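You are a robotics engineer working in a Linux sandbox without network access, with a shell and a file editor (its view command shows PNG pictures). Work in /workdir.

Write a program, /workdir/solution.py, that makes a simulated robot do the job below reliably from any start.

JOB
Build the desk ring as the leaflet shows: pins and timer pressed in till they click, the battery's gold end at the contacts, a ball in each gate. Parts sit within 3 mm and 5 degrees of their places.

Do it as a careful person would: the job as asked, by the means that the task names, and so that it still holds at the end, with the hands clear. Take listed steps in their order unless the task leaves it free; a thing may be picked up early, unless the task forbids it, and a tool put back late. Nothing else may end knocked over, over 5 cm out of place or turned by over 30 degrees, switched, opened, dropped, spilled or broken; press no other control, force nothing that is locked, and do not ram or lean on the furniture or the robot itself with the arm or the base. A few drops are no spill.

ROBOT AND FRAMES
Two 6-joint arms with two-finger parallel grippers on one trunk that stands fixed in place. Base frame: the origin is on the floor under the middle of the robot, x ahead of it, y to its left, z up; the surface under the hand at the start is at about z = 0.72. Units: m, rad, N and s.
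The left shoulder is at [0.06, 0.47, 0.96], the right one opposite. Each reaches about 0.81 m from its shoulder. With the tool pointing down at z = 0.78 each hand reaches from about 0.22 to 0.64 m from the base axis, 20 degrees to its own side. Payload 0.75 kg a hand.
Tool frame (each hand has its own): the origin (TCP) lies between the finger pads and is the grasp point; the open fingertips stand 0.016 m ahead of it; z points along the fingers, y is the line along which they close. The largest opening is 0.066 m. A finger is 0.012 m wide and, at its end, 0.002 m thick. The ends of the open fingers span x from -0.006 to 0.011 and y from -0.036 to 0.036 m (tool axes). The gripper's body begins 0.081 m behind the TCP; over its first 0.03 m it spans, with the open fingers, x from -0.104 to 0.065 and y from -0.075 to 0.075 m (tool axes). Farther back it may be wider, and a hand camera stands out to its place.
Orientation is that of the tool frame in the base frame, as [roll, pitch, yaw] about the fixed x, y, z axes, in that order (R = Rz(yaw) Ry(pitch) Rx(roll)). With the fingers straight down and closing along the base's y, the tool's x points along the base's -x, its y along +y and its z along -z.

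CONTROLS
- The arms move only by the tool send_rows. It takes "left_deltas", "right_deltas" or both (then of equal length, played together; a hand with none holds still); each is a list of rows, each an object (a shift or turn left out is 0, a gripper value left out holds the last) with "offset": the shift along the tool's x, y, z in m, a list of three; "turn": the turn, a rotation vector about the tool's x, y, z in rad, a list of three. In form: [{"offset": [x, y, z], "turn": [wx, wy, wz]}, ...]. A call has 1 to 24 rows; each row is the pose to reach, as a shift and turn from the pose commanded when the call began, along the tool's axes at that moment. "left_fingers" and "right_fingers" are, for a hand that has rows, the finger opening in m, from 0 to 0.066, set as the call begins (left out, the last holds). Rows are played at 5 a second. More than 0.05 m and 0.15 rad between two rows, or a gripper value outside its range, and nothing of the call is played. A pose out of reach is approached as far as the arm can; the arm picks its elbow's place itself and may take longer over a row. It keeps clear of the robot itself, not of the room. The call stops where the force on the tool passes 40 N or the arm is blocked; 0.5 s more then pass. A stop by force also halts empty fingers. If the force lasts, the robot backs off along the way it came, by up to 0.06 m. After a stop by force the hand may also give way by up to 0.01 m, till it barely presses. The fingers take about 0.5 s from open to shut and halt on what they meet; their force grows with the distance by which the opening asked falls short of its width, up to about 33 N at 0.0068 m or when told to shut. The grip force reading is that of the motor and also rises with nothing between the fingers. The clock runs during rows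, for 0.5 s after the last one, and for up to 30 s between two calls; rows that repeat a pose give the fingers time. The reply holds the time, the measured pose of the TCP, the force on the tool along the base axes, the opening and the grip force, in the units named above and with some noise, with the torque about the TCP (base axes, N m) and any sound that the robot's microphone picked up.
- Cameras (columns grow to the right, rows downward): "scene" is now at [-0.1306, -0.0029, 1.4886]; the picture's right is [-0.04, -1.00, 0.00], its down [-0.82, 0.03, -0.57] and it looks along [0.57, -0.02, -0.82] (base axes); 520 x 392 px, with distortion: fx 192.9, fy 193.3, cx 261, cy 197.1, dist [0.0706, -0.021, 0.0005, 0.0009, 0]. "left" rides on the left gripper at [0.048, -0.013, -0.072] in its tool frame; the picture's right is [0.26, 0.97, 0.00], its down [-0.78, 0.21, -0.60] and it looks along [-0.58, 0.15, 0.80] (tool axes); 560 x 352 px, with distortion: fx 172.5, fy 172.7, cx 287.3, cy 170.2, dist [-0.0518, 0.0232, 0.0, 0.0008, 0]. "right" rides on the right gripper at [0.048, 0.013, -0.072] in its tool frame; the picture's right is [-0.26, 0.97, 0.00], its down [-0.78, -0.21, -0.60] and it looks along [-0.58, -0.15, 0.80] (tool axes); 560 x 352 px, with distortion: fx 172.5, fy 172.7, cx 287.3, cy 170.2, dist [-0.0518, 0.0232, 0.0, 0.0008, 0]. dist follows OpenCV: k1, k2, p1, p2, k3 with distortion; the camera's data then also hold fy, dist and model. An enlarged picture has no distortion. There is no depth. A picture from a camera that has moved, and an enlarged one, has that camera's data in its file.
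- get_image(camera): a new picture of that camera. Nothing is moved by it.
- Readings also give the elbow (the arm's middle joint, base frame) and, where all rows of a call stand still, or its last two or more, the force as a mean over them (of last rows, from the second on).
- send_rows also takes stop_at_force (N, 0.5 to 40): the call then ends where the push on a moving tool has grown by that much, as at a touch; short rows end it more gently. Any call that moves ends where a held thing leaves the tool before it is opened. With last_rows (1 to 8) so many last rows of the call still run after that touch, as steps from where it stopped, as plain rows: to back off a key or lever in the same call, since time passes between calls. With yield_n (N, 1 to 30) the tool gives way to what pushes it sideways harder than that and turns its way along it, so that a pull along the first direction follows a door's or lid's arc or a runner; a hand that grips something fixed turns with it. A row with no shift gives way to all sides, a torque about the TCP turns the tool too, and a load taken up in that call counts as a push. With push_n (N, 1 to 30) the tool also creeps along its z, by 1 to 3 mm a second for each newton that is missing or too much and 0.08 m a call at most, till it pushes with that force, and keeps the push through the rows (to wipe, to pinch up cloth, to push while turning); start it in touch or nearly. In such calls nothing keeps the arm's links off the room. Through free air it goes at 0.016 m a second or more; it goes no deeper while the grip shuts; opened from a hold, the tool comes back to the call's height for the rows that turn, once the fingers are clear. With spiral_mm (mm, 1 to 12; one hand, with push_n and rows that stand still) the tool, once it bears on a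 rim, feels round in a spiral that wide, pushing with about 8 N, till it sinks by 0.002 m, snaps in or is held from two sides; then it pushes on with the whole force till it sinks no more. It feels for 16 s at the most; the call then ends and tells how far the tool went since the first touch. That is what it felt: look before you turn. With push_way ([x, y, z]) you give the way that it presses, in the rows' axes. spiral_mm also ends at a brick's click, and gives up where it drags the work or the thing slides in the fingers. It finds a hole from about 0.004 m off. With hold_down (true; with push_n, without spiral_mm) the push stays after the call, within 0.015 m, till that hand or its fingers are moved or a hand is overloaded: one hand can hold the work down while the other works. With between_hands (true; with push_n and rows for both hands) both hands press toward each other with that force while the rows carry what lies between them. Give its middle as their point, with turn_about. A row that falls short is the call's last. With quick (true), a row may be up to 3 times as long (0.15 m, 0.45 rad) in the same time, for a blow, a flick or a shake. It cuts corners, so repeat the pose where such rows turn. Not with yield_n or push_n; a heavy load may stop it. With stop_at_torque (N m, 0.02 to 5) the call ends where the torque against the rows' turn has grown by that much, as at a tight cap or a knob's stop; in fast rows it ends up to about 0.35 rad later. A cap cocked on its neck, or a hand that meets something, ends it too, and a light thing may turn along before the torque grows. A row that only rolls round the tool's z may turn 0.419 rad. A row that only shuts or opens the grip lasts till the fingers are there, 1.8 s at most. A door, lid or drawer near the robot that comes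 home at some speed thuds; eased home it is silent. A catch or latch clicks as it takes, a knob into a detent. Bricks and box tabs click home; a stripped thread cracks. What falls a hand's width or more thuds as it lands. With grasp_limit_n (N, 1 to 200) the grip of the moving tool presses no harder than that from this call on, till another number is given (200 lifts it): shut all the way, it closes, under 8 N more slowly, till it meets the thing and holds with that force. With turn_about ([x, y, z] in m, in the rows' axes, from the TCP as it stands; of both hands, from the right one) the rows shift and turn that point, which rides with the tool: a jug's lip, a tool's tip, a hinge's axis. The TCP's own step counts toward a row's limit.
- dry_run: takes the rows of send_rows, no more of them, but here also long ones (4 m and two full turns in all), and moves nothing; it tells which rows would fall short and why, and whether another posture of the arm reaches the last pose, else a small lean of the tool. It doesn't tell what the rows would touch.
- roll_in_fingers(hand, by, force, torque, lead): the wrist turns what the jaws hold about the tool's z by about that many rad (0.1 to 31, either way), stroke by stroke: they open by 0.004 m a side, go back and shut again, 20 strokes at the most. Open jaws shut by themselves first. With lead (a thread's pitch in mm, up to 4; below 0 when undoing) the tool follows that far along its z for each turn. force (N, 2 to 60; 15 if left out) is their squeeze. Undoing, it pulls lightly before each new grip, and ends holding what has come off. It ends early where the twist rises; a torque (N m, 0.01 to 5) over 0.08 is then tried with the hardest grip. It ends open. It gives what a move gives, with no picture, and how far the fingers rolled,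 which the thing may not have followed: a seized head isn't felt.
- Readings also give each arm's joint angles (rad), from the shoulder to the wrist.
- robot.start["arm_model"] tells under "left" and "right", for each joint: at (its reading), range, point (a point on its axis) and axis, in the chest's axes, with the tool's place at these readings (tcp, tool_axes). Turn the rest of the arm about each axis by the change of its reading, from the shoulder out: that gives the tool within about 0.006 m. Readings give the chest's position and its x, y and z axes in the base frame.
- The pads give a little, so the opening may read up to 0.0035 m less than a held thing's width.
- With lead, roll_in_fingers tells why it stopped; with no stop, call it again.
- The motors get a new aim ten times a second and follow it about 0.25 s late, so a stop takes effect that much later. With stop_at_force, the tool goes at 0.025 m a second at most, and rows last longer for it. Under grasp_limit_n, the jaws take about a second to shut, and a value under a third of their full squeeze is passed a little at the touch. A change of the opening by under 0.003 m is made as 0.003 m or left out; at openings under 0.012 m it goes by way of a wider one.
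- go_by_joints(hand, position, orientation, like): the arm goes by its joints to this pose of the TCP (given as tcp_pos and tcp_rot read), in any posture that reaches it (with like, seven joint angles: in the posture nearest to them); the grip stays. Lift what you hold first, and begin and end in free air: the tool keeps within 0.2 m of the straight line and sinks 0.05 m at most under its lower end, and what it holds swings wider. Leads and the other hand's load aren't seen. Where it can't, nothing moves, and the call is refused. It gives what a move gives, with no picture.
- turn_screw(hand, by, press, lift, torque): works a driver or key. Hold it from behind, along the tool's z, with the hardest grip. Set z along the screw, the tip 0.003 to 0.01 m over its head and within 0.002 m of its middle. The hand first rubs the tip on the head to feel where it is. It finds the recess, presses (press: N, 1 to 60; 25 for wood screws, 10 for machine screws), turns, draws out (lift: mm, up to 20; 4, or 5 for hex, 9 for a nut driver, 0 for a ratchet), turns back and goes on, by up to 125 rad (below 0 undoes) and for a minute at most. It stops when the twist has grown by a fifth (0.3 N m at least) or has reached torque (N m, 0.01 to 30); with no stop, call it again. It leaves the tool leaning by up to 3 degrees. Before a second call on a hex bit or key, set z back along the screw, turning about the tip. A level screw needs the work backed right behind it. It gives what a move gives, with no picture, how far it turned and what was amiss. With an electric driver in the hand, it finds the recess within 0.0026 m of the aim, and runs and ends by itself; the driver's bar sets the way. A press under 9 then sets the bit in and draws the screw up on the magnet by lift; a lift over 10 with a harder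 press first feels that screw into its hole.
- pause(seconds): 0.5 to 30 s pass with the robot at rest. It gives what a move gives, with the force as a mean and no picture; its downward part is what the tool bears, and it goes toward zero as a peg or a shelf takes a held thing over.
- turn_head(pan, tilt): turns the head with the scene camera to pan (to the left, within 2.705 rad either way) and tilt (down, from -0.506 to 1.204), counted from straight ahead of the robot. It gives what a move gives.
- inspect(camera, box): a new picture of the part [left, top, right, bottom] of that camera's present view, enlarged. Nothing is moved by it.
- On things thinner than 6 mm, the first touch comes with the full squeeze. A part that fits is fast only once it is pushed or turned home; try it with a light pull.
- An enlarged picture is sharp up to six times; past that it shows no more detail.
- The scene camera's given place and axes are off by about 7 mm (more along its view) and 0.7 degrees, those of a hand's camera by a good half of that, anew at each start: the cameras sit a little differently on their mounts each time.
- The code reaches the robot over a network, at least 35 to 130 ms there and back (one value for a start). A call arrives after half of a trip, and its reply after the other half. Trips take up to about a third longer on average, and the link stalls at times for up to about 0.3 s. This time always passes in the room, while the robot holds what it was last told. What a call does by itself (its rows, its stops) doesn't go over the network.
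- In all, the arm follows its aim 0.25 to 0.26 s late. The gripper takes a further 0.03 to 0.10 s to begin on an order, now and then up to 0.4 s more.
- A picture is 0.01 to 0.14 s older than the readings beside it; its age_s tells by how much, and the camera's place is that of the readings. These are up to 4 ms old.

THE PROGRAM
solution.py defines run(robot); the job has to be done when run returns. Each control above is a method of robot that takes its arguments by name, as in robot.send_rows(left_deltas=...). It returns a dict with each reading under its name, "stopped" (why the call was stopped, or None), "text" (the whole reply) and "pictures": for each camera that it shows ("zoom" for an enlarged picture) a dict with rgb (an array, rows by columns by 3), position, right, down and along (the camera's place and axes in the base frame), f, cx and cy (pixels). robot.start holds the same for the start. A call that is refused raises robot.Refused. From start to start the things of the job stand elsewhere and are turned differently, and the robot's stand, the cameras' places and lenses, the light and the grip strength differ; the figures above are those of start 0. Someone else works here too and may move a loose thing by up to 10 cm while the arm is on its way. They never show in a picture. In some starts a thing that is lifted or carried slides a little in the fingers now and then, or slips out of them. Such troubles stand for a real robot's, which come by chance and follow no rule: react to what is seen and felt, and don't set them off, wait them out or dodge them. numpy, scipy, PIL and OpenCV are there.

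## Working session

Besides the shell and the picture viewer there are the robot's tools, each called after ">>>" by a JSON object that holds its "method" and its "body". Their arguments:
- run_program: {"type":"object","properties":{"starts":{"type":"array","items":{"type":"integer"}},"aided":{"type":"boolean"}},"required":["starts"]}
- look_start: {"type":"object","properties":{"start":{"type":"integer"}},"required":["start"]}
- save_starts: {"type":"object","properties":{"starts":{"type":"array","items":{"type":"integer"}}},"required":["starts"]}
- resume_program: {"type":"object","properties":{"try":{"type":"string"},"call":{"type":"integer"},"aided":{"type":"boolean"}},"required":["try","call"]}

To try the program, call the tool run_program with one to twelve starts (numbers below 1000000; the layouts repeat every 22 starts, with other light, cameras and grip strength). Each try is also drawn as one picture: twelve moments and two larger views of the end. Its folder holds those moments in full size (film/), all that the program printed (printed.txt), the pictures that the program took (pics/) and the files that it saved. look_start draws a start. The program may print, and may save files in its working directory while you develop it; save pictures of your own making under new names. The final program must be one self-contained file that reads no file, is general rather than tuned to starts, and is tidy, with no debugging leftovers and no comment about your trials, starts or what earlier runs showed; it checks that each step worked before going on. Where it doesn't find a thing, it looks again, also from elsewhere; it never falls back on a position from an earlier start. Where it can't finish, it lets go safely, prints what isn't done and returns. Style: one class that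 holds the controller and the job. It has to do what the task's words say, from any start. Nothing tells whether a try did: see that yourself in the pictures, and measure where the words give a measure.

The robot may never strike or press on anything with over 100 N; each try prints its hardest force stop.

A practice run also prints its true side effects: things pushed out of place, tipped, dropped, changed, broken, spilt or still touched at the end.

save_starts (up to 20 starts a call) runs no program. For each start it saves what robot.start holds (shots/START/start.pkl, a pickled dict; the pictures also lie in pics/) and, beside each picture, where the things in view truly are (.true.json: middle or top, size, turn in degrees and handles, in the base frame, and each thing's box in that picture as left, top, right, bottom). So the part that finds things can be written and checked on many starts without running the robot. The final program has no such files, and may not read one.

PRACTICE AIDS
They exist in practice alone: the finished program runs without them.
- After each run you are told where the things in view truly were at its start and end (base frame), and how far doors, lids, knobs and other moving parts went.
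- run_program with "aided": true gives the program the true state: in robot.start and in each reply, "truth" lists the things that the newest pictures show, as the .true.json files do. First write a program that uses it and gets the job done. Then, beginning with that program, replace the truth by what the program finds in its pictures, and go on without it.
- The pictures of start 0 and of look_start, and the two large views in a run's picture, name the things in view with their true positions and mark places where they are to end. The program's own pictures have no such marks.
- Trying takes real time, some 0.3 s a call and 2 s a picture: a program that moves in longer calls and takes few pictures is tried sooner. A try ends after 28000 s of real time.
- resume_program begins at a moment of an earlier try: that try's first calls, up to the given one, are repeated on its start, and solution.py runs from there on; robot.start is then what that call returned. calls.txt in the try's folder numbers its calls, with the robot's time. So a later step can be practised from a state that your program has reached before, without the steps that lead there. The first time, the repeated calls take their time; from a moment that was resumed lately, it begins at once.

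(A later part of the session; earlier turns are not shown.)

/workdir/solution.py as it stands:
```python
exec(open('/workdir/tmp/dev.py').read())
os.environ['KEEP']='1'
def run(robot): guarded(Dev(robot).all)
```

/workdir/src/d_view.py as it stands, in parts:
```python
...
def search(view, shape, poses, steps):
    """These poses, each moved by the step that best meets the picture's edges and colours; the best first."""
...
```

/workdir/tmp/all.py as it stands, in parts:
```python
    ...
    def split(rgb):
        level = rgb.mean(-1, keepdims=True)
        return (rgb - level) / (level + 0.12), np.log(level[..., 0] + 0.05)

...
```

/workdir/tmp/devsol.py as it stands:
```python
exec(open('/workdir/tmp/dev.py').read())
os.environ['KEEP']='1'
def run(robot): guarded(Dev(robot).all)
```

```bash
cd /workdir && cat vt.py && cat tmp/dev.py && cat tmp/ed.py && cat tmp/t_bat.py && cat tmp/lg.sh && cat tmp/sum.py
```

```text
"dev tools: load sources, pictures; overlay; fit model parameters"
import glob, json, os, sys, pickle
from PIL import Image
_src=''.join(open(_f).read() for _f in sorted(glob.glob('/workdir/src/[a-y]_*.py')))
open('/workdir/tmp/all.py','w').write(_src); exec(compile(_src,'/workdir/tmp/all.py','exec'))
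np.set_printoptions(precision=4,suppress=True,linewidth=170)
def loadpic(f):
    p=json.load(open(f[:-4]+'.json')); p['rgb']=np.array(Image.open(f).convert('RGB')); return p
def overlay(view,items,scale=2,crop=None,gain=1.0):
    im=np.clip(255*(view.rgb/255.)**(1/gain),0,255).astype(np.uint8)
    im=cv2.resize(im,None,fx=scale,fy=scale,interpolation=cv2.INTER_CUBIC)
    pts=[]
    for k,(shape,pose) in enumerate(items):
        ch,con=outline(view,shape,pose,1500)
        if len(ch)==0: continue
        px=(pixels_of(view,apply(pose,shape.points[ch]))+.5)*scale-.5; pts.append(px)
        for p in px: cv2.circle(im,(int(p[0]*16),int(p[1]*16)),12,[(0,255,255),(255,0,255),(255,255,0),(0,0,255)][k%4],-1,cv2.LINE_AA,4)
    if crop and pts:
        c=(pts[0].min(0)+pts[0].max(0))/2; H,W=im.shape[:2]
        x=int(np.clip(c[0]-crop[0]/2,0,max(0,W-crop[0]))); y=int(np.clip(c[1]-crop[1]/2,0,max(0,H-crop[1])))
        im=im[y:y+crop[1],x:x+crop[0]]
    return im
def sheet(ims,cols,out='/workdir/tmp/m.png',labels=None):
    h=max(i.shape[0] for i in ims); w=max(i.shape[1] for i in ims)
    M=np.zeros((h*((len(ims)+cols-1)//cols),w*cols,3),np.uint8)
    for k,i in enumerate(ims):
        i=np.ascontiguousarray(i)
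        if labels: cv2.putText(i,str(labels[k]),(3,14),0,0.45,(255,0,0),1,cv2.LINE_AA)
        M[k//cols*h:k//cols*h+i.shape[0],k%cols*w:k%cols*w+i.shape[1]]=i
    Image.fromarray(M).save(out)
def fitparams(build,P,free,views,poses,widths=(4,3,2,1.5,1,1),spacing=1.0,sig=3.0,psd=None):
    P=dict(P); P0=dict(P); poses=list(poses); pri=list(poses); n=len(free)
    for width in widths:
        S=make_shape(build(P),spacing)
        dC=[]
        for k in free:
            Q=dict(P); Q[k]+=0.01; dC.append((np.vstack([s[0] for s in build(Q)])*MM-S.corners)/0.01)
        N=n+6*len(views); H=np.eye(N)*1e-3; g=np.zeros(N); rs=[]
        H[:n,:n]=np.eye(n)/sig**2; g[:n]=[(P0[k]-P[k])/sig**2 for k in free]
        for j,(v,X) in enumerate(zip(views,poses)):
            if psd is not None:
                i=slice(n+6*j,n+6*j+6); W=np.diag(1/np.array(psd)**2); H[i,i]+=W; g[i]+=W@difference(pri[j],X)
            ch=outline(v,S,X,1500)[0]; pts=apply(X,S.points[ch])
            at,ac=project_edges(v,S,X,ch); off,w=match_edges(v,at,ac,width)
            sl=np.stack([np.einsum('ij,ij->i',pixels_of(v,pts+1e-5*a)-at,ac) for a in np.eye(3)],1)/1e-5
            J=np.zeros((len(ch),N)); J[:,n+6*j:n+6*j+6]=np.c_[sl,np.cross(pts-X[:3,3],sl)]
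            e=S.edges[ch]; a=e[:,0].astype(int); b=e[:,1].astype(int); t=e[:,2:3]
            for k in range(n): J[:,k]=np.einsum('ij,ij->i',(dC[k][a]*(1-t)+dC[k][b]*t)@X[:3,:3].T,sl)
            tr=w/(1+(off/(.7*width))**2)**2/(0.5*width)**2
            H+=J.T@(J*tr[:,None]); g+=J.T@(tr*off); rs.append(round(float((np.minimum(w*2,1)*np.exp(-.5*(off/.9)**2)).mean()),2))
        d=np.linalg.solve(H,g)
        for k in range(n): P[free[k]]+=d[k]
        poses=[displaced(X,d[n+6*j:n+6*j+6]) for j,X in enumerate(poses)]
    sd=np.sqrt(np.diag(np.linalg.inv(H)))
    print(rs,' '.join(f"{k}={P[k]:.2f}({sd[i]:.2f})" for i,k in enumerate(free)))
    return P,poses
def toolpose(r,h): return frame(Rotation.from_euler('xyz',r[h+'_tcp_rot']).as_matrix(),r[h+'_tcp_pos'])
def plot(series,title='',size=(400,260),line=False):
    im=np.full((size[1],size[0],3),255,np.uint8)
    X=np.concatenate([np.asarray(s[0],float) for s in series]); Y=np.concatenate([np.asarray(s[1],float) for s in series])
    lo=np.array([X.min(),Y.min()]); sp=np.maximum(np.array([X.max(),Y.max()])-lo,1e-9)
    px=lambda x,y:(int(40+(x-lo[0])/sp[0]*(size[0]-50)),int(size[1]-20-(y-lo[1])/sp[1]*(size[1]-35)))
    for k in(0,1):
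        st=10**np.floor(np.log10(sp[k]/3)); st*=[1,2,5][int(sp[k]/st>8)+int(sp[k]/st>16)]
        for t in np.arange(np.ceil(lo[k]/st),(lo[k]+sp[k])/st)*st:
            a,b=(px(t,lo[1]),px(t,lo[1]+sp[1])) if k==0 else (px(lo[0],t),px(lo[0]+sp[0],t))
            cv2.line(im,a,b,(220,220,220)); cv2.putText(im,f'{t:g}',(a[0]-8,a[1]+14) if k==0 else (0,a[1]+3),0,.33,(0,0,0),1,cv2.LINE_AA)
    for (x,y),c in zip(series,itertools.cycle([(0,0,255),(255,0,0),(0,150,0),(200,0,200),(0,170,170),(200,130,0)])):
        P=[px(a,b) for a,b in zip(x,y)]
        for p in P: cv2.circle(im,p,2,c,-1)
        if line: cv2.polylines(im,[np.array(P)],False,c,1)
    cv2.putText(im,title,(45,11),0,.4,(0,0,0),1,cv2.LINE_AA)
    return im
def loadviews(f):
    V=pickle.load(open(f,'rb'))['views']
    for d in V:
        v=Record(**d['view'],hiding=[(make_shape(finger_pair(d['w'][h]/MM,1),100),d['grip'][h]) for h in d['grip']])
        v.tone=cv2.GaussianBlur(v.rgb.astype(np.float32),(0,0),.6); v.maps=None; d['v']=v
    return V
def gam(im,g=1.5): return np.clip(255*(im/255.)**(1/g),0,255).astype(np.uint8)
def loadfit(f):
    d=pickle.load(open(f,'rb')); vs=[]
    for v in d['views']:
        v=Record(**v,maps=None,hiding=[(Record(triangles=t.astype(float),middle=m,radius=r),p) for t,m,r,p in d['hiding']]); v.tone=cv2.GaussianBlur(v.rgb.astype(np.float32),(0,0),.6); vs.append(v)
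    d['views']=vs; return d
def showfits(run,ks,cols=2,s=.7):
    d=glob.glob(f'/workdir/runs/{run}*')[0]
    sheet([cv2.resize(np.array(Image.open(f'{d}/fits/{k:03d}.jpg')),None,fx=s,fy=s,interpolation=cv2.INTER_AREA) for k in ks],cols,labels=ks)
def loadjob(run,n=None):
    "offline controller with the state dumped at call n (the last one before n)"
    d=glob.glob(f'/workdir/runs/{run}*')[0]; ns=sorted(int(f.split('/')[-1][:-4]) for f in glob.glob(d+'/state/[0-9]*.pkl')); n=max(k for k in ns if n is None or k<=n)
    D=pickle.load(open(f'{d}/state/{n}.pkl','rb')); s=DeskRing(Record(start={})); K={k.name:k for k in s.kinds}
    for a,x in zip(s.arms,D['arms']): vars(a).update(x)
    for t,X in zip((s.board,s.tray,s.leaflet),D['fix']): t.pose=X
    s.parts=[Record(**{**p,'kind':K[p['kind']]}) for p in D['parts']]; s.head_error,s.edge=D['head'],D['edge']; s.table=table_map(s.edge,*D['ys'])
    s.last=next((p for p,l in zip(s.parts,D['last']) if l),None); s.update_assembly(); s.K=K; s.dir=d; s.n=n; return s
def surveys(d):
    out=[]; cur=None
    for f in sorted(glob.glob(d+'/pics/*.png'),key=lambda f:int(f.split('/')[-1].split('_')[0])):
        if f.endswith('scene.png'): cur=[f]; out.append(cur)
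        elif f.endswith('zoom.png') and cur is not None and json.load(open(f[:-4]+'.json'))['position'][2]>1.3: cur.append(f)
        else: cur=None
    return [c for c in out if len(c)>3]
def surveyview(s,k):
    c=surveys(s.dir)[k]; pose=s.head_error@told_pose(loadpic(c[0]))
    v=overhead([make_view(loadpic(f),pose) for f in c[1:]],np.array([0.2,-0.68]),np.array([0.95,0.68])); v.rgb=v.tone.clip(0,255).astype(np.uint8); return v
# dev wrapper: logs calls, fits and poses
import glob,pickle,time,sys,os,traceback,resource,functools
os.environ['OMP_NUM_THREADS']='1'
_src=''.join(open(f).read() for f in sorted(glob.glob('/workdir/src/[a-y]_*.py')))
open('all.py','w').write(_src); exec(compile(_src,os.path.abspath('all.py'),'exec'))
cv2.setNumThreads(1)
np.set_printoptions(precision=1,suppress=True,linewidth=200)
LOG=open('log.txt','w'); JOB=[None]; NF=[0]
def log(*a): print(f'[{JOB[0].ncall} {time.process_time():.0f}s]',*a,file=LOG,flush=True)
def d6(a,b,mid=np.zeros(3)):
    e=difference(a@shift(mid),b@shift(mid)); return f'{e[:3]*1e3}{e[3:]/DEG}'
def snap(views,shape,pose,tag):
    v=views[0]; im=np.clip(255*(v.rgb/255.)**(1/1.3),0,255).astype(np.uint8); im=cv2.resize(im,None,fx=2,fy=2,interpolation=cv2.INTER_CUBIC)
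    ch=outline(v,shape,pose,500)[0]
    if len(ch):
        for p in (pixels_of(v,apply(pose,shape.points[ch]))+.5)*2-.5: cv2.circle(im,(int(p[0]*16),int(p[1]*16)),16,(0,255,255),-1,cv2.LINE_AA,4)
    os.makedirs('fits',exist_ok=True); cv2.imwrite(f'fits/{tag}.jpg',im[...,::-1],[1,80])
_refind=refind
def refind(views,shape,guess,*a,**k):
    f=_refind(views,shape,guess,*a,**k); j=JOB[0]; NF[0]+=1
    name=next((q.name for q in j.kinds+[j.tray.kind] if q.shape is shape),'board'); who=sys._getframe(1).f_code.co_name[8:]
    log(f'  fit#{NF[0]} {who} {name} q{f.quality:.2f} n{f.count}',d6(f.pose,guess,shape.middle))
    if who!='neighbours':
        snap(views,shape,f.pose,f'{NF[0]:03d}')
        if os.environ.get('KEEP') or f.quality<.7: pickle.dump(dict(views=[{x:y for x,y in vars(v).items() if x not in('tone','maps','hiding')} for v in views],hiding=[(s.triangles.astype(np.float32),s.middle,s.radius,p) for s,p in views[0].hiding],name=name,guess=guess,a=a,k=k,pose=f.pose,home=[(p.kind.name,p.seat) for p in j.parts if p.home]),open(f'fits/{NF[0]:03d}.pkl','wb'))
    return f
_next=next_leg
def next_leg(*a):
    l=_next(*a)
    if l:
        G=l.part.pose@l.turn@l.hold
        log(f'LEG {l.part.kind.name} {l.arm.name} cost {l.cost:.1f} from {l.part.pose[:3,3]*1e3} tilt {np.arccos(-G[2,2].clip(-1,1))/DEG:.0f} w {l.width*1e3:.1f} hold {l.hold[:3,3]*1e3} skew {turn_of(l.skew)/DEG} to {l.to[:3,3]*1e3}')
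    return l
class Dev(DeskRing):
    ncall=0
    def __init__(s,robot): JOB[0]=s; super().__init__(robot)
    def call(s,control,**k):
        r=super().call(control,**k); s.ncall+=1
        extra=[l.replace('the commanded pose is now the measured one','CM').replace('it sank and bears again, or is held from two sides','SANK').replace('tool went since the first touch','') for l in r['text'].split('\n') if not l.startswith(('time','left_','right_','chest','head pan','left joints','right joints','stops so far'))]
        if r.get('stopped') or extra and control not in('inspect','get_image'): log('  !!',control,bool(r.get('stopped')),' / '.join(extra)[:400])
        return r
    def line(s,arm,*g,**k):
        super().line(arm,*g,**k); log('  line',sys._getframe(1).f_code.co_name,d6(s.grip(arm),g[-1]),'F',np.array(s.reply[arm.name+'_contact_force']),f'w{s.opening(arm)*1e3:.1f}',k.get('push',''))
    def send(s,arm,*a,**k):
        r=super().send(arm,*a,**k); f=sys._getframe(1)
        if f.f_code.co_name=='bear_down': log('  bear',f.f_locals['force'],d6(s.grip(arm),f.f_locals['goal']),'F',np.array(s.reply[arm.name+'_contact_force']))
        return r
    def pin_in_hole(s,arm,pose):
        old=s.seat_at; s.seat_at=lambda k,X,a:(s.report(Record(kind=k,pose=X,seat='held')),old(k,X,a))[1]
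        try: return super().pin_in_hole(arm,pose)
        finally: del s.seat_at
    def travel(s,arm,g,**k):
        super().travel(arm,g,**k); log('  travel',arm.name,g[:3,3]*1e3,d6(s.grip(arm),g))
    def calibrate_camera(s,arm): super().calibrate_camera(arm); log('cam',arm.name,arm.camera_known)
    def calibrate_arm(s,arm): super().calibrate_arm(arm); log('arm',arm.name,arm.error*1e3)
    def survey(s):
        super().survey(); log('SURVEY edge',round(s.edge,3),'board',s.board.pose[:2,3]*1e3,round(heading(s.board.pose)/DEG),'missing',[k.name for k in s.kinds if s.missing(k)],[(p.kind.name[:4],*np.round(p.pose[:3,3]*1e3).astype(int).tolist()) for p in s.parts if not p.home and p.pose is not None])
    def note(s,t): log('TROUBLE',t,'' if isinstance(t,RuntimeError) else traceback.format_exc()); print(s.ncall,end=' '); super().note(t)
    def all(s): s.build(); s.finish()
    def advance(s,kind):
        s.dump(); super().advance(kind)
    def check_put(s,arm,part):
        old=s.mark_home; s.mark_home=lambda p:(s.report(p),old(p))
        try: super().check_put(arm,part)
        finally: del s.mark_home
        if not part.home: s.report(part)
    def report(s,p):
        S=min((s.board.pose@x@t for x in p.kind.seats for t in p.kind.turns[:24]),key=lambda X:np.linalg.norm(difference(X,p.pose)*[1,1,1,.01,.01,.01]))
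        log('PUT',p.kind.name,'seat',p.seat,d6(p.pose,S,p.kind.shape.middle))
    def dump(s):
        os.makedirs('state',exist_ok=True)
        pickle.dump(dict(arms=[{k:v for k,v in vars(a).items() if k!='holding'} for a in s.arms],fix=[t.pose for t in(s.board,s.tray,s.leaflet)],parts=[{**vars(p),'kind':p.kind.name} for p in s.parts],head=s.head_error,edge=s.edge,ys=np.flatnonzero(s.table[700]>=np.float32(TABLE))[[0,-1]]*MM+MAP_CORNER[1],last=[p is s.last for p in s.parts],pics={k:{**v,'rgb':v['rgb']*0} for k,v in s.robot.start['pictures'].items()} if not os.path.exists('state/pics.pkl') else None),open(f'state/{s.ncall}.pkl','wb'))
        if not os.path.exists('state/pics.pkl'): os.system(f'cp state/{s.ncall}.pkl state/pics.pkl')
    def load(s,run,n):
        D=pickle.load(open(f'/workdir/runs/{run}/state/{n}.pkl','rb')); K={k.name:k for k in s.kinds}
        for a,d in zip(s.arms,D['arms']): vars(a).update(d)
        for t,X in zip((s.board,s.tray,s.leaflet),D['fix']): t.pose=X
        s.parts=[Record(**{**p,'kind':K[p['kind']]}) for p in D['parts']]; s.head_error,s.edge=D['head'],D['edge']; s.table=table_map(s.edge,*D['ys'])
        s.last=next((p for p,l in zip(s.parts,D['last']) if l),None); s.update_assembly(); s.ncall=n
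        s.robot.start['pictures']=pickle.load(open(f'/workdir/runs/{run}/state/pics.pkl','rb'))['pics']
def guarded(f):
    try: f()
    except Exception: log(traceback.format_exc()); print(traceback.format_exc()[-200:])
    j=JOB[0]; print('calls',j.ncall,'cpu',round(time.process_time()),'MB',resource.getrusage(0).ru_maxrss//1024,'undone',[k.name for k in j.undone()])
def rep(f,*pairs):
    f=f if '/' in f else [g for g in __import__('glob').glob('/workdir/src/*.py') if g.split('/')[-1].startswith(f)][0]
    s=open(f).read()
    for a,b in zip(pairs[::2],pairs[1::2]):
        assert s.count(a)==1,(s.count(a),a)
        s=s.replace(a,b)
    open(f,'w').write(s)
def setdef(f,name,text):
    "replace a function or method (up to the next def/section at the same or lower indent)"
    import re
    f=[g for g in __import__('glob').glob('/workdir/src/*.py') if g.split('/')[-1].startswith(f)][0]
    s=open(f).read(); m=re.search(r'^( *)def '+name+r'\(',s,re.M); ind=len(m.group(1))
    lines=s[m.start():].split('\n'); n=1
    while n<len(lines) and (not lines[n].strip() or len(lines[n])-len(lines[n].lstrip())>ind): n+=1
    while not lines[n-1].strip(): n-=1
    rest='\n'.join(lines[n:])
    s=s[:m.start()]+(text.strip('\n')+'\n'+rest if text.strip() else rest.lstrip('\n'))
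    open(f,'w').write(s)
from vt import *
import re
def cases(name,runs):
    out=[]
    for d in sorted(sum((glob.glob(f'/workdir/runs/{r}*') for r in runs),[])):
        if not os.path.exists(d+'/log.txt'): continue
        for m in re.finditer(r'fit#(\d+) > '+name+r' q([\d.]+)',open(d+'/log.txt').read()):
            f=f'{d}/fits/{int(m[1]):03d}.pkl'
            if os.path.exists(f): out.append((d.split('/')[-1].replace('_start','_')+'#'+m[1],f,float(m[2])))
    return out
if __name__=='__main__':
    C=cases('battery',['02','03']); print(len(C)); ims=[]
    for tag,f,q in sorted(C,key=lambda c:-c[2])[:8]:
        d=loadfit(f); v=d['views'][0]; x,y=np.meshgrid(np.arange(-26,26,.1),np.arange(15,-15,-.1))
        P=pixels_of(v,apply(d['pose'],np.stack([x,y,0*x+17.6],-1)*MM)).astype(np.float32)
        ims.append(gam(cv2.remap(v.rgb,P,None,cv2.INTER_CUBIC)))
    big=cv2.resize(np.median(ims,0).astype(np.uint8),None,fx=3,fy=3,interpolation=cv2.INTER_CUBIC)
    for t in range(-25,26,5): cv2.line(big,(int((t+26)*30),0),(int((t+26)*30),900),(255,0,0)); cv2.putText(big,str(t),(int((t+26)*30)+2,14),0,.5,(255,0,0))
    for t in range(-10,11,5): cv2.line(big,(0,int((15-t)*30)),(1560,int((15-t)*30)),(255,0,0)); cv2.putText(big,str(t),(2,int((15-t)*30)-2),0,.5,(255,0,0))
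    Image.fromarray(big).save('/workdir/tmp/m.png')
lg () 
{ 
    awk -v a=$2 -v b=$3 '{n=substr($1,2)+0} n>=a&&n<=b' runs/$1/log.txt | grep -v "neighbours" | cut -c1-${4:-135}
}
import sys,glob,re
for d in sorted(glob.glob(f'/workdir/runs/{sys.argv[1]}*')):
    L=open(d+'/log.txt').read().split('\n')
    print('==',d.split('/')[-1],'legs',sum('LEG' in l for l in L),'spirals',sum('!!' in l and 'right tool' not in l and (': [' in l) for l in L),'approaches',sum('line approach' in l for l in L),L[-2][:60])
    for l in L:
        m=re.search(r'fit#\d+ (\w+) .* q([\d.]+)',l)
        if 'TROUBLE' in l or 'Error' in l or 'PUT' in l and 'None' in l or m and m.group(1)!='neighbours' and float(m.group(2))<.5 or '!!' in l and 'SANK' not in l and 'heard: snap'!=l.split('False ')[-1].strip(): print('  ',l[:150])
```

```bash
cd /workdir && . tmp/lg.sh; grep -n "TROUBLE\|LEG" runs/032_start61/log.txt | cut -c1-190
```

```text
24:[59 156s] LEG coil block right cost 4.2 from [ 569.1 -398.4  722.1] tilt 30 w 53.3 hold [  0.  -15.4  48.7] skew [0. 0. 0.] to [537.9 -45.8 734. ]
40:[76 162s] LEG coil block right cost 12.1 from [ 754.  -376.1  719.9] tilt 47 w 35.6 hold [30.8 -2.6 37.2] skew [0. 0. 0.] to [ 425.  -375.   740.1]
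58:[92 165s] LEG coil block right cost 0.0 from [ 416.2 -374.5  739.9] tilt 1 w 36.0 hold [ 0.   0.  22.5] skew [0. 0. 0.] to [345. -47. 734.]
77:[108 168s] LEG gate block right cost 3.7 from [ 655.8 -329.5  720. ] tilt 22 w 41.8 hold [ 4.8  0.  29. ] skew [0. 0. 0.] to [380.  30. 734.]
91:[124 170s] LEG gate block left cost 0.2 from [380.2  30.5 734.4] tilt 7 w 41.8 hold [ 1.6  0.  29.9] skew [0. 0. 0.] to [440.7  51.4 734. ]
106:[143 173s] LEG gate block right cost 5.5 from [ 665.9 -205.   719.9] tilt 37 w 36.0 hold [26.6  0.  27.9] skew [0. 0. 0.] to [ 441.2 -143.8  734. ]
121:[162 176s] LEG grey curve left cost 5.3 from [387.4 203.6 720. ] tilt 0 w 36.3 hold [ 0.  0. 30.] skew [0. 0. 0.] to [347.7  45.3 734. ]
137:[179 180s] LEG grey curve right cost 3.3 from [347.1  44.7 734.7] tilt 15 w 36.3 hold [ 7.8 -0.4 29.6] skew [0. 0. 0.] to [ 525.9 -445.9  720. ]
152:[197 182s] LEG grey curve right cost 0.6 from [ 524.8 -446.1  720.1] tilt 8 w 36.3 hold [12.6 -1.1 29.9] skew [0. 0. 0.] to [ 517.2 -122.6  734. ]
170:[215 186s] LEG grey curve left cost 14.8 from [634.4 170.3 719.9] tilt 37 w 36.3 hold [-25.   -4.2  27.4] skew [-9.7 -1.2 13.7] to [408.5 264.4 720. ]
177:[222 186s] TROUBLE the grey curve is held in a way that does not suit its place 
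182:[226 188s] TROUBLE the board is not where it was 
187:[230 189s] TROUBLE the board is not where it was 
199:[253 196s] LEG grey curve left cost 16.9 from [634.6 168.8 719.9] tilt 38 w 36.3 hold [-25.   -4.2  27.4] skew [-9.7 -1.2 13.7] to [408.5 264.4 720. ]
207:[261 197s] TROUBLE the grey curve is held in a way that does not suit its place 
212:[265 198s] TROUBLE the board is not where it was 
217:[269 199s] TROUBLE the board is not where it was 
236:[314 219s] LEG grey curve left cost 18.9 from [633.  166.9 719.9] tilt 38 w 36.3 hold [-25.   -4.2  27.4] skew [-9.7 -1.2 13.7] to [408.5 264.4 720. ]
244:[322 219s] TROUBLE the grey curve is held in a way that does not suit its place 
249:[326 221s] TROUBLE the grey curve is not held as it was taken 
254:[330 222s] TROUBLE the grey curve is not held as it was taken 
266:[353 229s] LEG grey curve left cost 22.5 from [635.7 166.4 719.9] tilt 38 w 36.3 hold [-25.   -4.2  27.4] skew [-9.7  0.   0. ] to [408.5 264.4 720. ]
282:[368 231s] LEG grey curve left cost 0.0 from [403.4 265.2 719.7] tilt 0 w 36.3 hold [ 0.  0. 30.] skew [0. 0. 0.] to [369.5  29.4 734. ]
298:[385 234s] LEG green curve left cost 1.6 from [413.4 364.8 720. ] tilt 23 w 36.3 hold [-26.2  -4.9  29. ] skew [0. 0. 0.] to [516.6  30.  734. ]
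312:[401 238s] LEG green curve left cost 2.9 from [499.4 195.8 719.9] tilt 22 w 36.3 hold [26.2 -4.9 29. ] skew [0. 0. 0.] to [ 365.  -122.6  734. ]
326:[418 247s] LEG pin right cost 11.2 from [ 450.4 -285.2  722.7] tilt 23 w 15.6 hold [-4.6  0.  39.6] skew [0. 0. 0.] to [341.6  53.4 732.1]
346:[438 257s] LEG pin right cost 2.1 from [ 442.7 -334.4  722.7] tilt 15 w 15.6 hold [ 3.1  0.  40.1] skew [0. 0. 0.] to [ 541.9 -145.6  732.1]
365:[456 269s] LEG pin right cost 9.3 from [ 537.1 -217.2  728. ] tilt 7 w 15.6 hold [11.9  0.  22.9] skew [0. 0. 0.] to [ 398.4 -228.4  748. ]
382:[473 279s] LEG pin right cost 12.8 from [ 403.1 -225.7  748.4] tilt 38 w 15.6 hold [-9.5  0.  35.8] skew [0. 0. 0.] to [541.4  54.3 732.1]
402:[492 289s] LEG pin right cost 11.7 from [ 489.5 -356.9  728. ] tilt 0 w 32.7 hold [ 8.5  8.5 16.4] skew [0. 0. 0.] to [ 424.2 -248.2  748. ]
419:[507 299s] LEG pin right cost 7.1 from [ 426.2 -247.4  748.3] tilt 46 w 15.6 hold [-8.5  0.  33. ] skew [0. 0. 0.] to [ 342.5 -147.5  732.1]
478:[564 314s] LEG timer right cost 0.7 from [ 393.7 -467.   724.3] tilt 3 w 36.0 hold [ 4.8  0.  27.5] skew [0. 0. 0.] to [472.3 -46.2 736.3]
494:[581 318s] LEG battery left cost 2.9 from [559.4 382.1 723. ] tilt 28 w 26.0 hold [-4.8  0.  26. ] skew [0. 0. 0.] to [407.  -45.8 735.5]
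514:[601 324s] LEG ball right cost 7.6 from [ 352.7 -246.2  727.9] tilt 10 w 16.0 hold [ 0.  0. 13.] skew [0. 0. 0.] to [440.   0. 742.]
529:[616 326s] LEG ball left cost 4.0 from [439.5   0.5 741.4] tilt 20 w 16.0 hold [ 0.  0. 13.] skew [0. 0. 0.] to [440.6  50.5 763.9]
549:[638 330s] LEG ball right cost 4.7 from [ 354.6 -345.3  728.2] tilt 0 w 16.0 hold [ 0.  0. 13.] skew [0. 0. 0.] to [ 440.7 -143.4  763.9]
```

View /workdir/tmp/m.png

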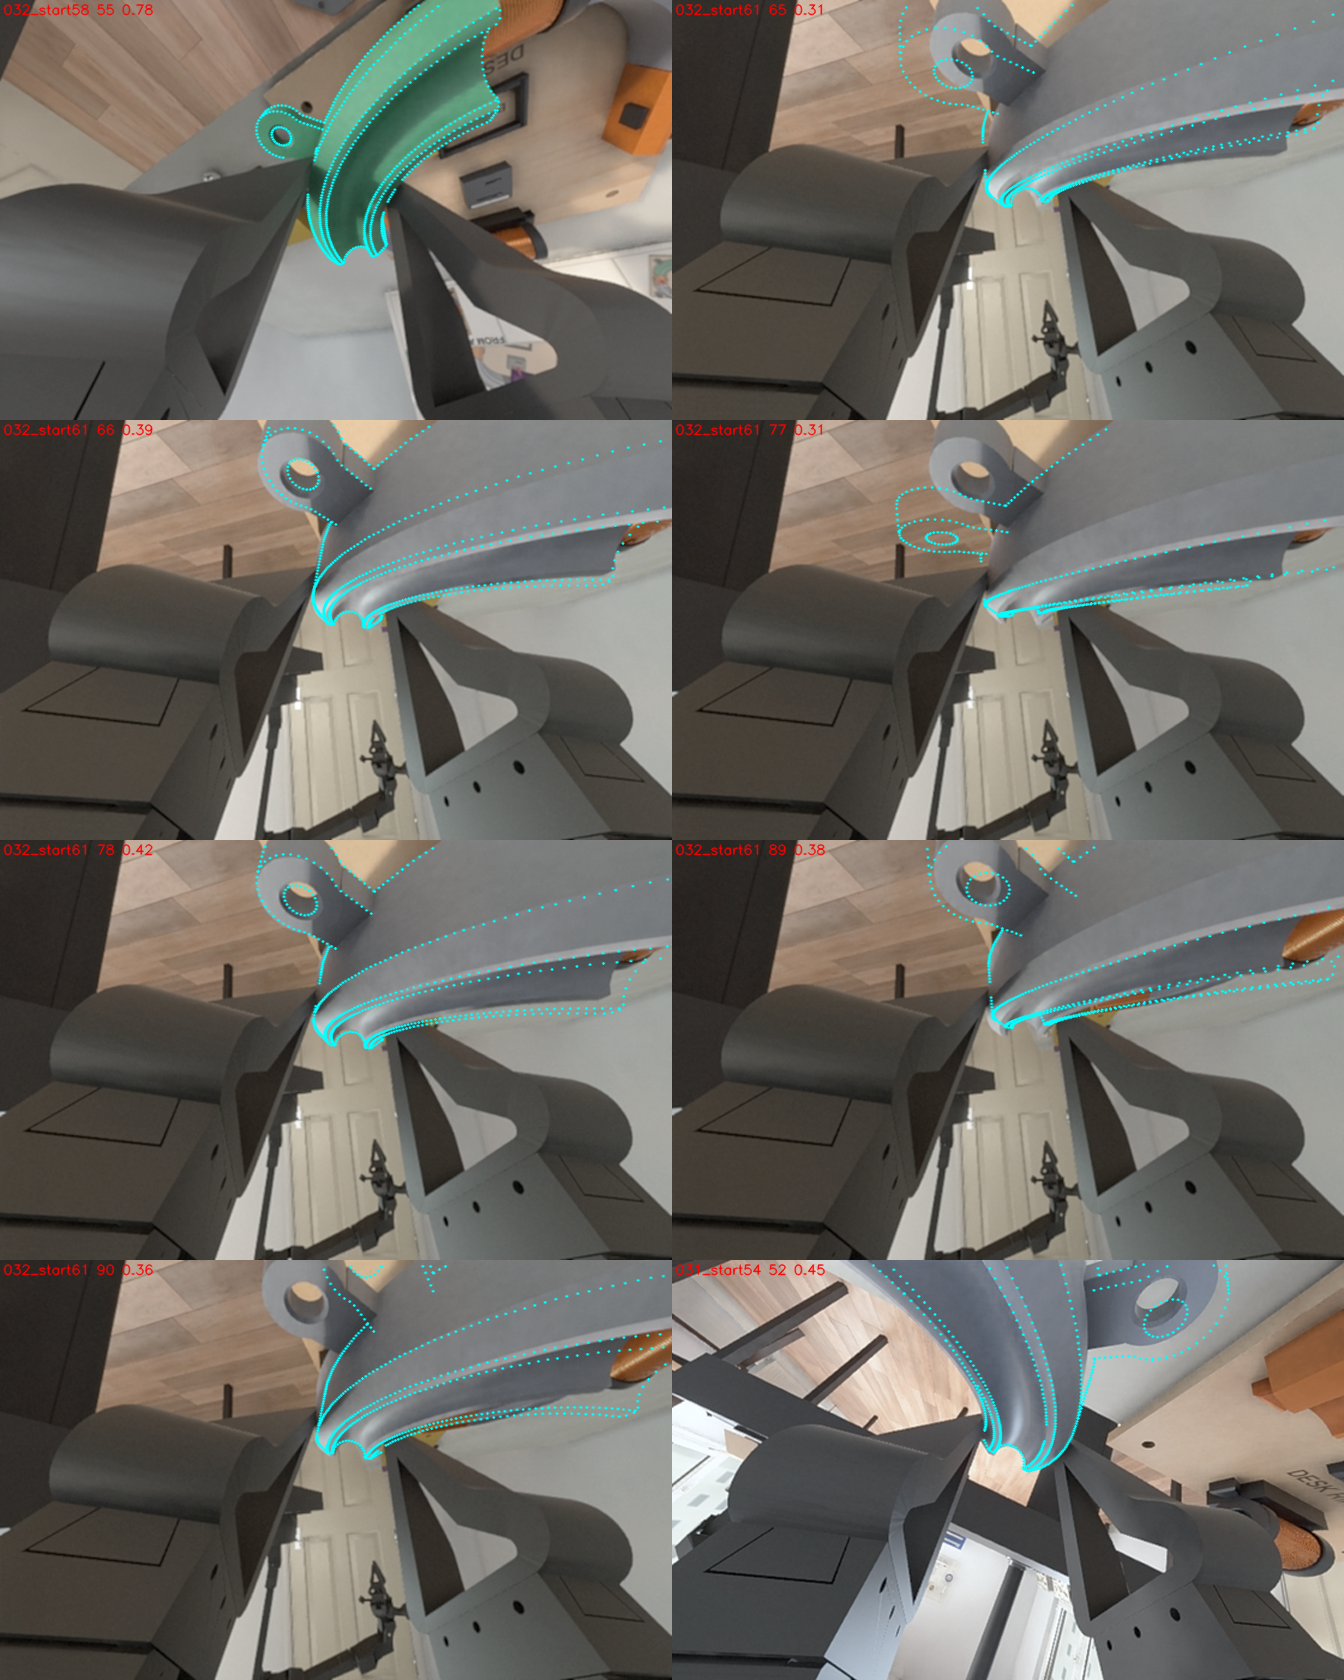

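```bash
cd /workdir && python - <<'E'
import glob,re
for d in sorted(glob.glob('runs/0[23]*')):
    try: L=open(d+'/log.txt').read().split('\n')
    except: continue
    for i,l in enumerate(L):
        m=re.search(r'LEG (.*?) (left|right) cost ([\d.]+).* tilt (\d+) .* skew \[(.*?)\]',l)
        if m and any(abs(float(x))>1 for x in m[5].split()):
            print(d[5:],m[1],m[3],'tilt',m[4],'skew',m[5])
            k=0
            for l2 in L[i+1:i+30]:
                if 'LEG' in l2: break
                if re.search(r'fit#\d+ (>|hold|part)',l2) or 'TROUBLE' in l2 or 'PUT' in l2: print('      ',l2[:120])
E
```

```text
024_start33 coil block 12.0 tilt 45 skew 9.7 0.  0. 
       [85 50s]   fit#15 > coil block q0.69 n450 [-0.3 -3.7  0.6][-0.8 -3.5 -0.4]
       [92 50s]   fit#17 > coil block q0.87 n327 [-0.4  0.4  3.7][-2.5 -1.1  0.6]
       [92 50s]   fit#18 > coil block q0.51 n288 [-2.   3.2  1.5][14.2 10.9 -4.4]
       [97 51s]   fit#20 > coil block q0.74 n449 [-0.5  0.3 -1. ][-0.1 -0.9  0.1]
       [97 51s] PUT coil block seat None [ 27.5 -83.7  -0.1][ -0.1  -0.5 -60. ]
025_start33 coil block 11.9 tilt 45 skew 9.7 0.  0. 
       [87 56s]   fit#15 > coil block q0.70 n450 [ 0.5 -3.4  0.2][-0.8 -3.4 -0.4]
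       [94 57s]   fit#17 > coil block q0.87 n325 [-0.6  1.2  4.1][-3.2 -0.6  0.9]
       [94 57s]   fit#18 > coil block q0.49 n288 [-1.4  4.4  2.3][17.9  7.3 -4.4]
       [100 57s]   fit#20 > coil block q0.76 n450 [ 0.  -1.1  1. ][-0.1 -0.  -0.1]
       [100 58s] PUT coil block seat None [ 29.5 -84.4  -0.3][ -0.4  -0.  -75.8]
026_start32 grey curve 15.9 tilt 29 skew   9.7  -1.2 -13.7
       [181 66s]   fit#48 > grey curve q0.66 n309 [ 0.2  0.3 -0. ][ 1.5 -0.1  0.7]
       [188 66s]   fit#49 > grey curve q0.32 n450 [-3.5 -3.9 11. ][  1.6 -10.9  -2.1]
       [188 67s]   fit#50 > grey curve q0.51 n423 [ 1.3 -1.9  6.6][-0.9 -2.1 -0.3]
       [194 67s]   fit#51 > grey curve q0.66 n281 [-1.8 -1.4 -0.7][-0.6 -0.3 -2.4]
       [194 67s] PUT grey curve seat None [ 41.5 124.7 -14.7][ -0.6   0.8 163.3]
026_start36 ball 12.9 tilt 10 skew   0.    0.  -13.8
       [568 218s]   fit#192 > ball q0.98 n90 [ 0.1 -0.5 -0. ][-0.1  0.1 -1. ]
       [574 218s]   fit#194 > ball q0.96 n50 [ 0.1 -0.3 -1.1][-0.6 -0.2  0. ]
       [574 218s]   fit#195 > ball q0.98 n50 [ 0.  -0.3 -1. ][-1.4 -0.3  0. ]
       [580 219s]   fit#197 > ball q0.97 n90 [-1.4 -0.3  0. ][0.1 0.  3.1]
       [580 219s] PUT ball seat None [ -7.8  42.7 -19.6][ -66.3   14.8 -159.2]
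026_start39 grey curve 14.1 tilt 37 skew -9.7  0.   0. 
       [204 89s]   fit#67 > grey curve q0.63 n388 [ 0.   1.1 -0.1][-1.1 -0.4 -0.7]
       [211 89s]   fit#69 > grey curve q0.55 n450 [ 1.5 -3.   0.5][0.6 1.8 0.4]
       [211 89s]   fit#70 > grey curve q0.49 n450 [ 1.5 -3.   2.2][ 0.5 -4.1 -0.4]
       [217 89s]   fit#71 > grey curve q0.68 n359 [ 2.2  4.  -0.8][ 0.3 -0.3  6.2]
       [217 90s] PUT grey curve seat None [ 35.  175.9 -14.8][   0.5    0.3 -143.8]
031_start54 grey curve 18.9 tilt 30 skew   9.7  -1.2 -13.7
       [204 79s]   fit#49 > grey curve q0.72 n315 [ 0.1  1.7 -0.3][ 0.6  0.9 -0.5]
       [204 79s] TROUBLE no hand can get a grey curve to its place 
       [220 103s]   fit#50 > grey curve q0.73 n450 [-1.1  0.7  1.5][-0.6 -0.2 -0.1]
       [220 103s] PUT grey curve seat None [318.  243.  -12.5][-0.6  0.  28. ]
031_start54 grey curve 22.8 tilt 30 skew   9.7  -1.2 -13.7
       [224 105s]   fit#51 > grey curve q0.73 n301 [-0.2  0.4 -0.1][1.4 0.1 0.4]
       [231 106s]   fit#52 > grey curve q0.41 n439 [-2.4 -1.3  4.1][ 1.2 -4.9 -1.1]
       [231 106s]   fit#53 > grey curve q0.38 n411 [ 2.  -0.6  0.4][-2.1 -0.2 -0.5]
       [238 106s]   fit#54 > grey curve q0.69 n285 [-0.2 -1.3 -0.7][-0.6 -0.1  2.6]
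       [238 106s] PUT grey curve seat None [ 51.5 116.2 -14.7][ -0.3   0.9 168. ]
031_start55 coil block 14.5 tilt 34 skew -9.7  0.   0. 
       [115 69s]   fit#17 > coil block q0.77 n401 [-0.9 -1.3 -0.3][0.  0.2 0. ]
       [122 69s]   fit#19 > coil block q0.54 n367 [ 0.6  2.1 -2.4][ 0.9 -1.8 -0.9]
       [122 70s]   fit#20 > coil block q0.49 n321 [-2.1  0.   0.7][-0.7 -1.4  0.5]
       [128 70s]   fit#22 > coil block q0.71 n424 [-5.1 -4.5  0.8][ 0.1  0.2 -2.3]
       [128 71s] PUT coil block seat None [ 12.  -74.3  -0.3][ 0.1  0.2 42.2]
032_start61 grey curve 14.8 tilt 37 skew -9.7 -1.2 13.7
       [219 186s]   fit#63 > grey curve q0.62 n345 [2.2 0.6 0. ][-0.7 -0.6 -0.9]
       [222 186s] TROUBLE the grey curve is held in a way that does not suit its place 
       [226 187s]   fit#65 > grey curve q0.31 n450 [-0.9  3.1  6.3][ 4.  -2.2  1. ]
       [226 188s]   fit#66 > grey curve q0.36 n450 [-1.6 -5.7 -0.3][0.5 2.  0.9]
       [226 188s] TROUBLE the board is not where it was 
       [230 189s]   fit#68 > grey curve q0.30 n450 [-1.2  4.5  6.8][ 4.9 -2.1  1.7]
       [230 189s]   fit#69 > grey curve q0.35 n450 [-1.7 -5.8 -0.3][0.5 2.  0.9]
       [230 189s] TROUBLE the board is not where it was 
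       [234 190s]   fit#71 > grey curve q0.32 n450 [ 0.1 -4.5  5.4][3.5 0.5 1.4]
       [234 190s]   fit#72 > grey curve q0.33 n450 [ 2.2 -7.7  0.7][-5.5 -0.2 -1.7]
       [241 190s]   fit#73 > grey curve q0.63 n356 [-2.1 -1.8 -0.1][-0.  -0.1 -0.5]
       [241 190s] PUT grey curve seat None [268.5 136.1 -14.2][-0.9 -0.3 38.1]
032_start61 grey curve 16.9 tilt 38 skew -9.7 -1.2 13.7
       [256 196s]   fit#75 > grey curve q0.62 n330 [ 0.5 -0.1 -0.1][-0.2  0.2  0.2]
       [261 197s] TROUBLE the grey curve is held in a way that does not suit its place 
       [265 197s]   fit#77 > grey curve q0.25 n450 [ 0.6 -1.2  0. ][-1.2  0.4 -1.3]
       [265 198s]   fit#78 > grey curve q0.38 n450 [-0.4 -2.3  1. ][2.5 1.9 0.3]
       [265 198s] TROUBLE the board is not where it was 
       [269 199s]   fit#80 > grey curve q0.27 n450 [ 0.6 -1.9 -0.3][-1.4  0.5 -1.4]
       [269 199s]   fit#81 > grey curve q0.37 n450 [-2.5 -7.2 -0.6][0.3 2.1 1.1]
       [269 199s] TROUBLE the board is not where it was 
       [273 200s]   fit#83 > grey curve q0.32 n450 [-0.1 -4.7  5.6][5.4 0.4 2.1]
       [273 200s]   fit#84 > grey curve q0.35 n450 [ 0.3 -0.8  0.7][-0.9  2.  -0.2]
       [280 200s]   fit#85 > grey curve q0.64 n332 [-2.  -1.6  0.2][ 0.1 -0.1 -1.1]
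       [280 200s] PUT grey curve seat None [266.9 134.3 -14.1][-0.9 -0.2 37.3]
032_start61 grey curve 18.9 tilt 38 skew -9.7 -1.2 13.7
       [317 219s]   fit#87 > grey curve q0.62 n329 [ 0.9  1.2 -0.1][-0.1 -0.1  0. ]
       [322 219s] TROUBLE the grey curve is held in a way that does not suit its place 
       [326 220s]   fit#89 > grey curve q0.35 n450 [-4.  -5.   3.3][10.2 -4.2  3.2]
       [326 221s]   fit#90 > grey curve q0.34 n450 [-0.2 -4.9 -3.6][-1.4  1.7  0.9]
       [326 221s] TROUBLE the grey curve is not held as it was taken 
       [330 222s]   fit#92 > grey curve q0.34 n450 [ 0.8 -1.3 -0.4][ 1.3 -1.6  0.2]
       [330 222s]   fit#93 > grey curve q0.32 n450 [-0.3 -6.1 -4.2][-1.8  2.2  0.6]
       [330 222s] TROUBLE the grey curve is not held as it was taken 
       [334 223s]   fit#95 > grey curve q0.33 n433 [-3.2  8.6  2.9][5.9 0.4 1.6]
       [334 223s]   fit#96 > grey curve q0.35 n450 [ 2.2 -3.8 -2.5][-3.9  0.1 -0.9]
       [341 223s]   fit#97 > grey curve q0.63 n336 [ 1.9 -1.6  0. ][ 0.3  0.1 -1.4]
       [341 223s] PUT grey curve seat None [267.7 142.4 -14.2][-0.8 -0.2 34.7]
032_start61 grey curve 22.5 tilt 38 skew -9.7  0.   0. 
       [356 230s]   fit#99 > grey curve q0.62 n402 [0.  0.8 0. ][-0.1  0.1 -0.2]
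       [362 230s]   fit#101 > grey curve q0.67 n450 [4.9 2.8 1. ][-1.2 -0.8  1.7]
       [362 231s]   fit#102 > grey curve q0.45 n450 [-2.1 -0.3  0.6][3.  0.2 0.9]
       [368 231s]   fit#103 > grey curve q0.79 n357 [-5.7  0.9 -0.3][ 0.1 -0.3  5.6]
       [368 231s] PUT grey curve seat None [ 38.9 237.5 -14.3][  0.2  -0.2 -54.8]
```

View /workdir/tmp/m.png

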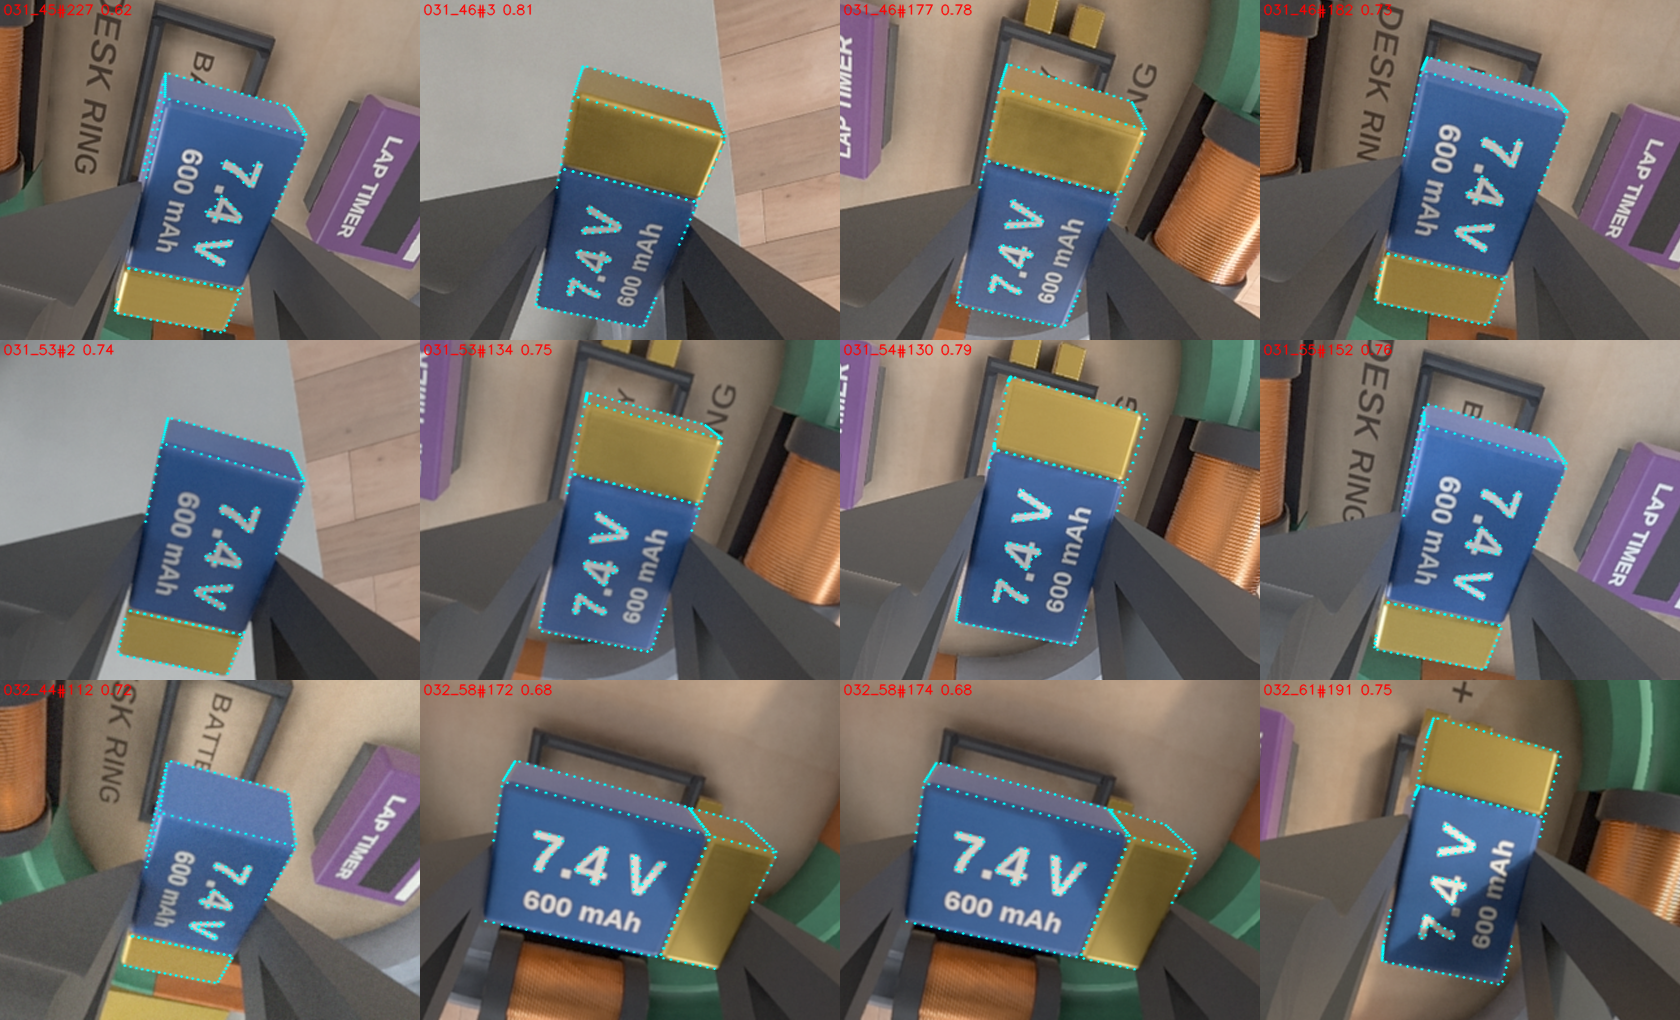

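```bash
cd /workdir && cp tmp/devsol.py solution.py && rm -rf src_bak6 && cp -r src src_bak6
```

```text
(no output)
```

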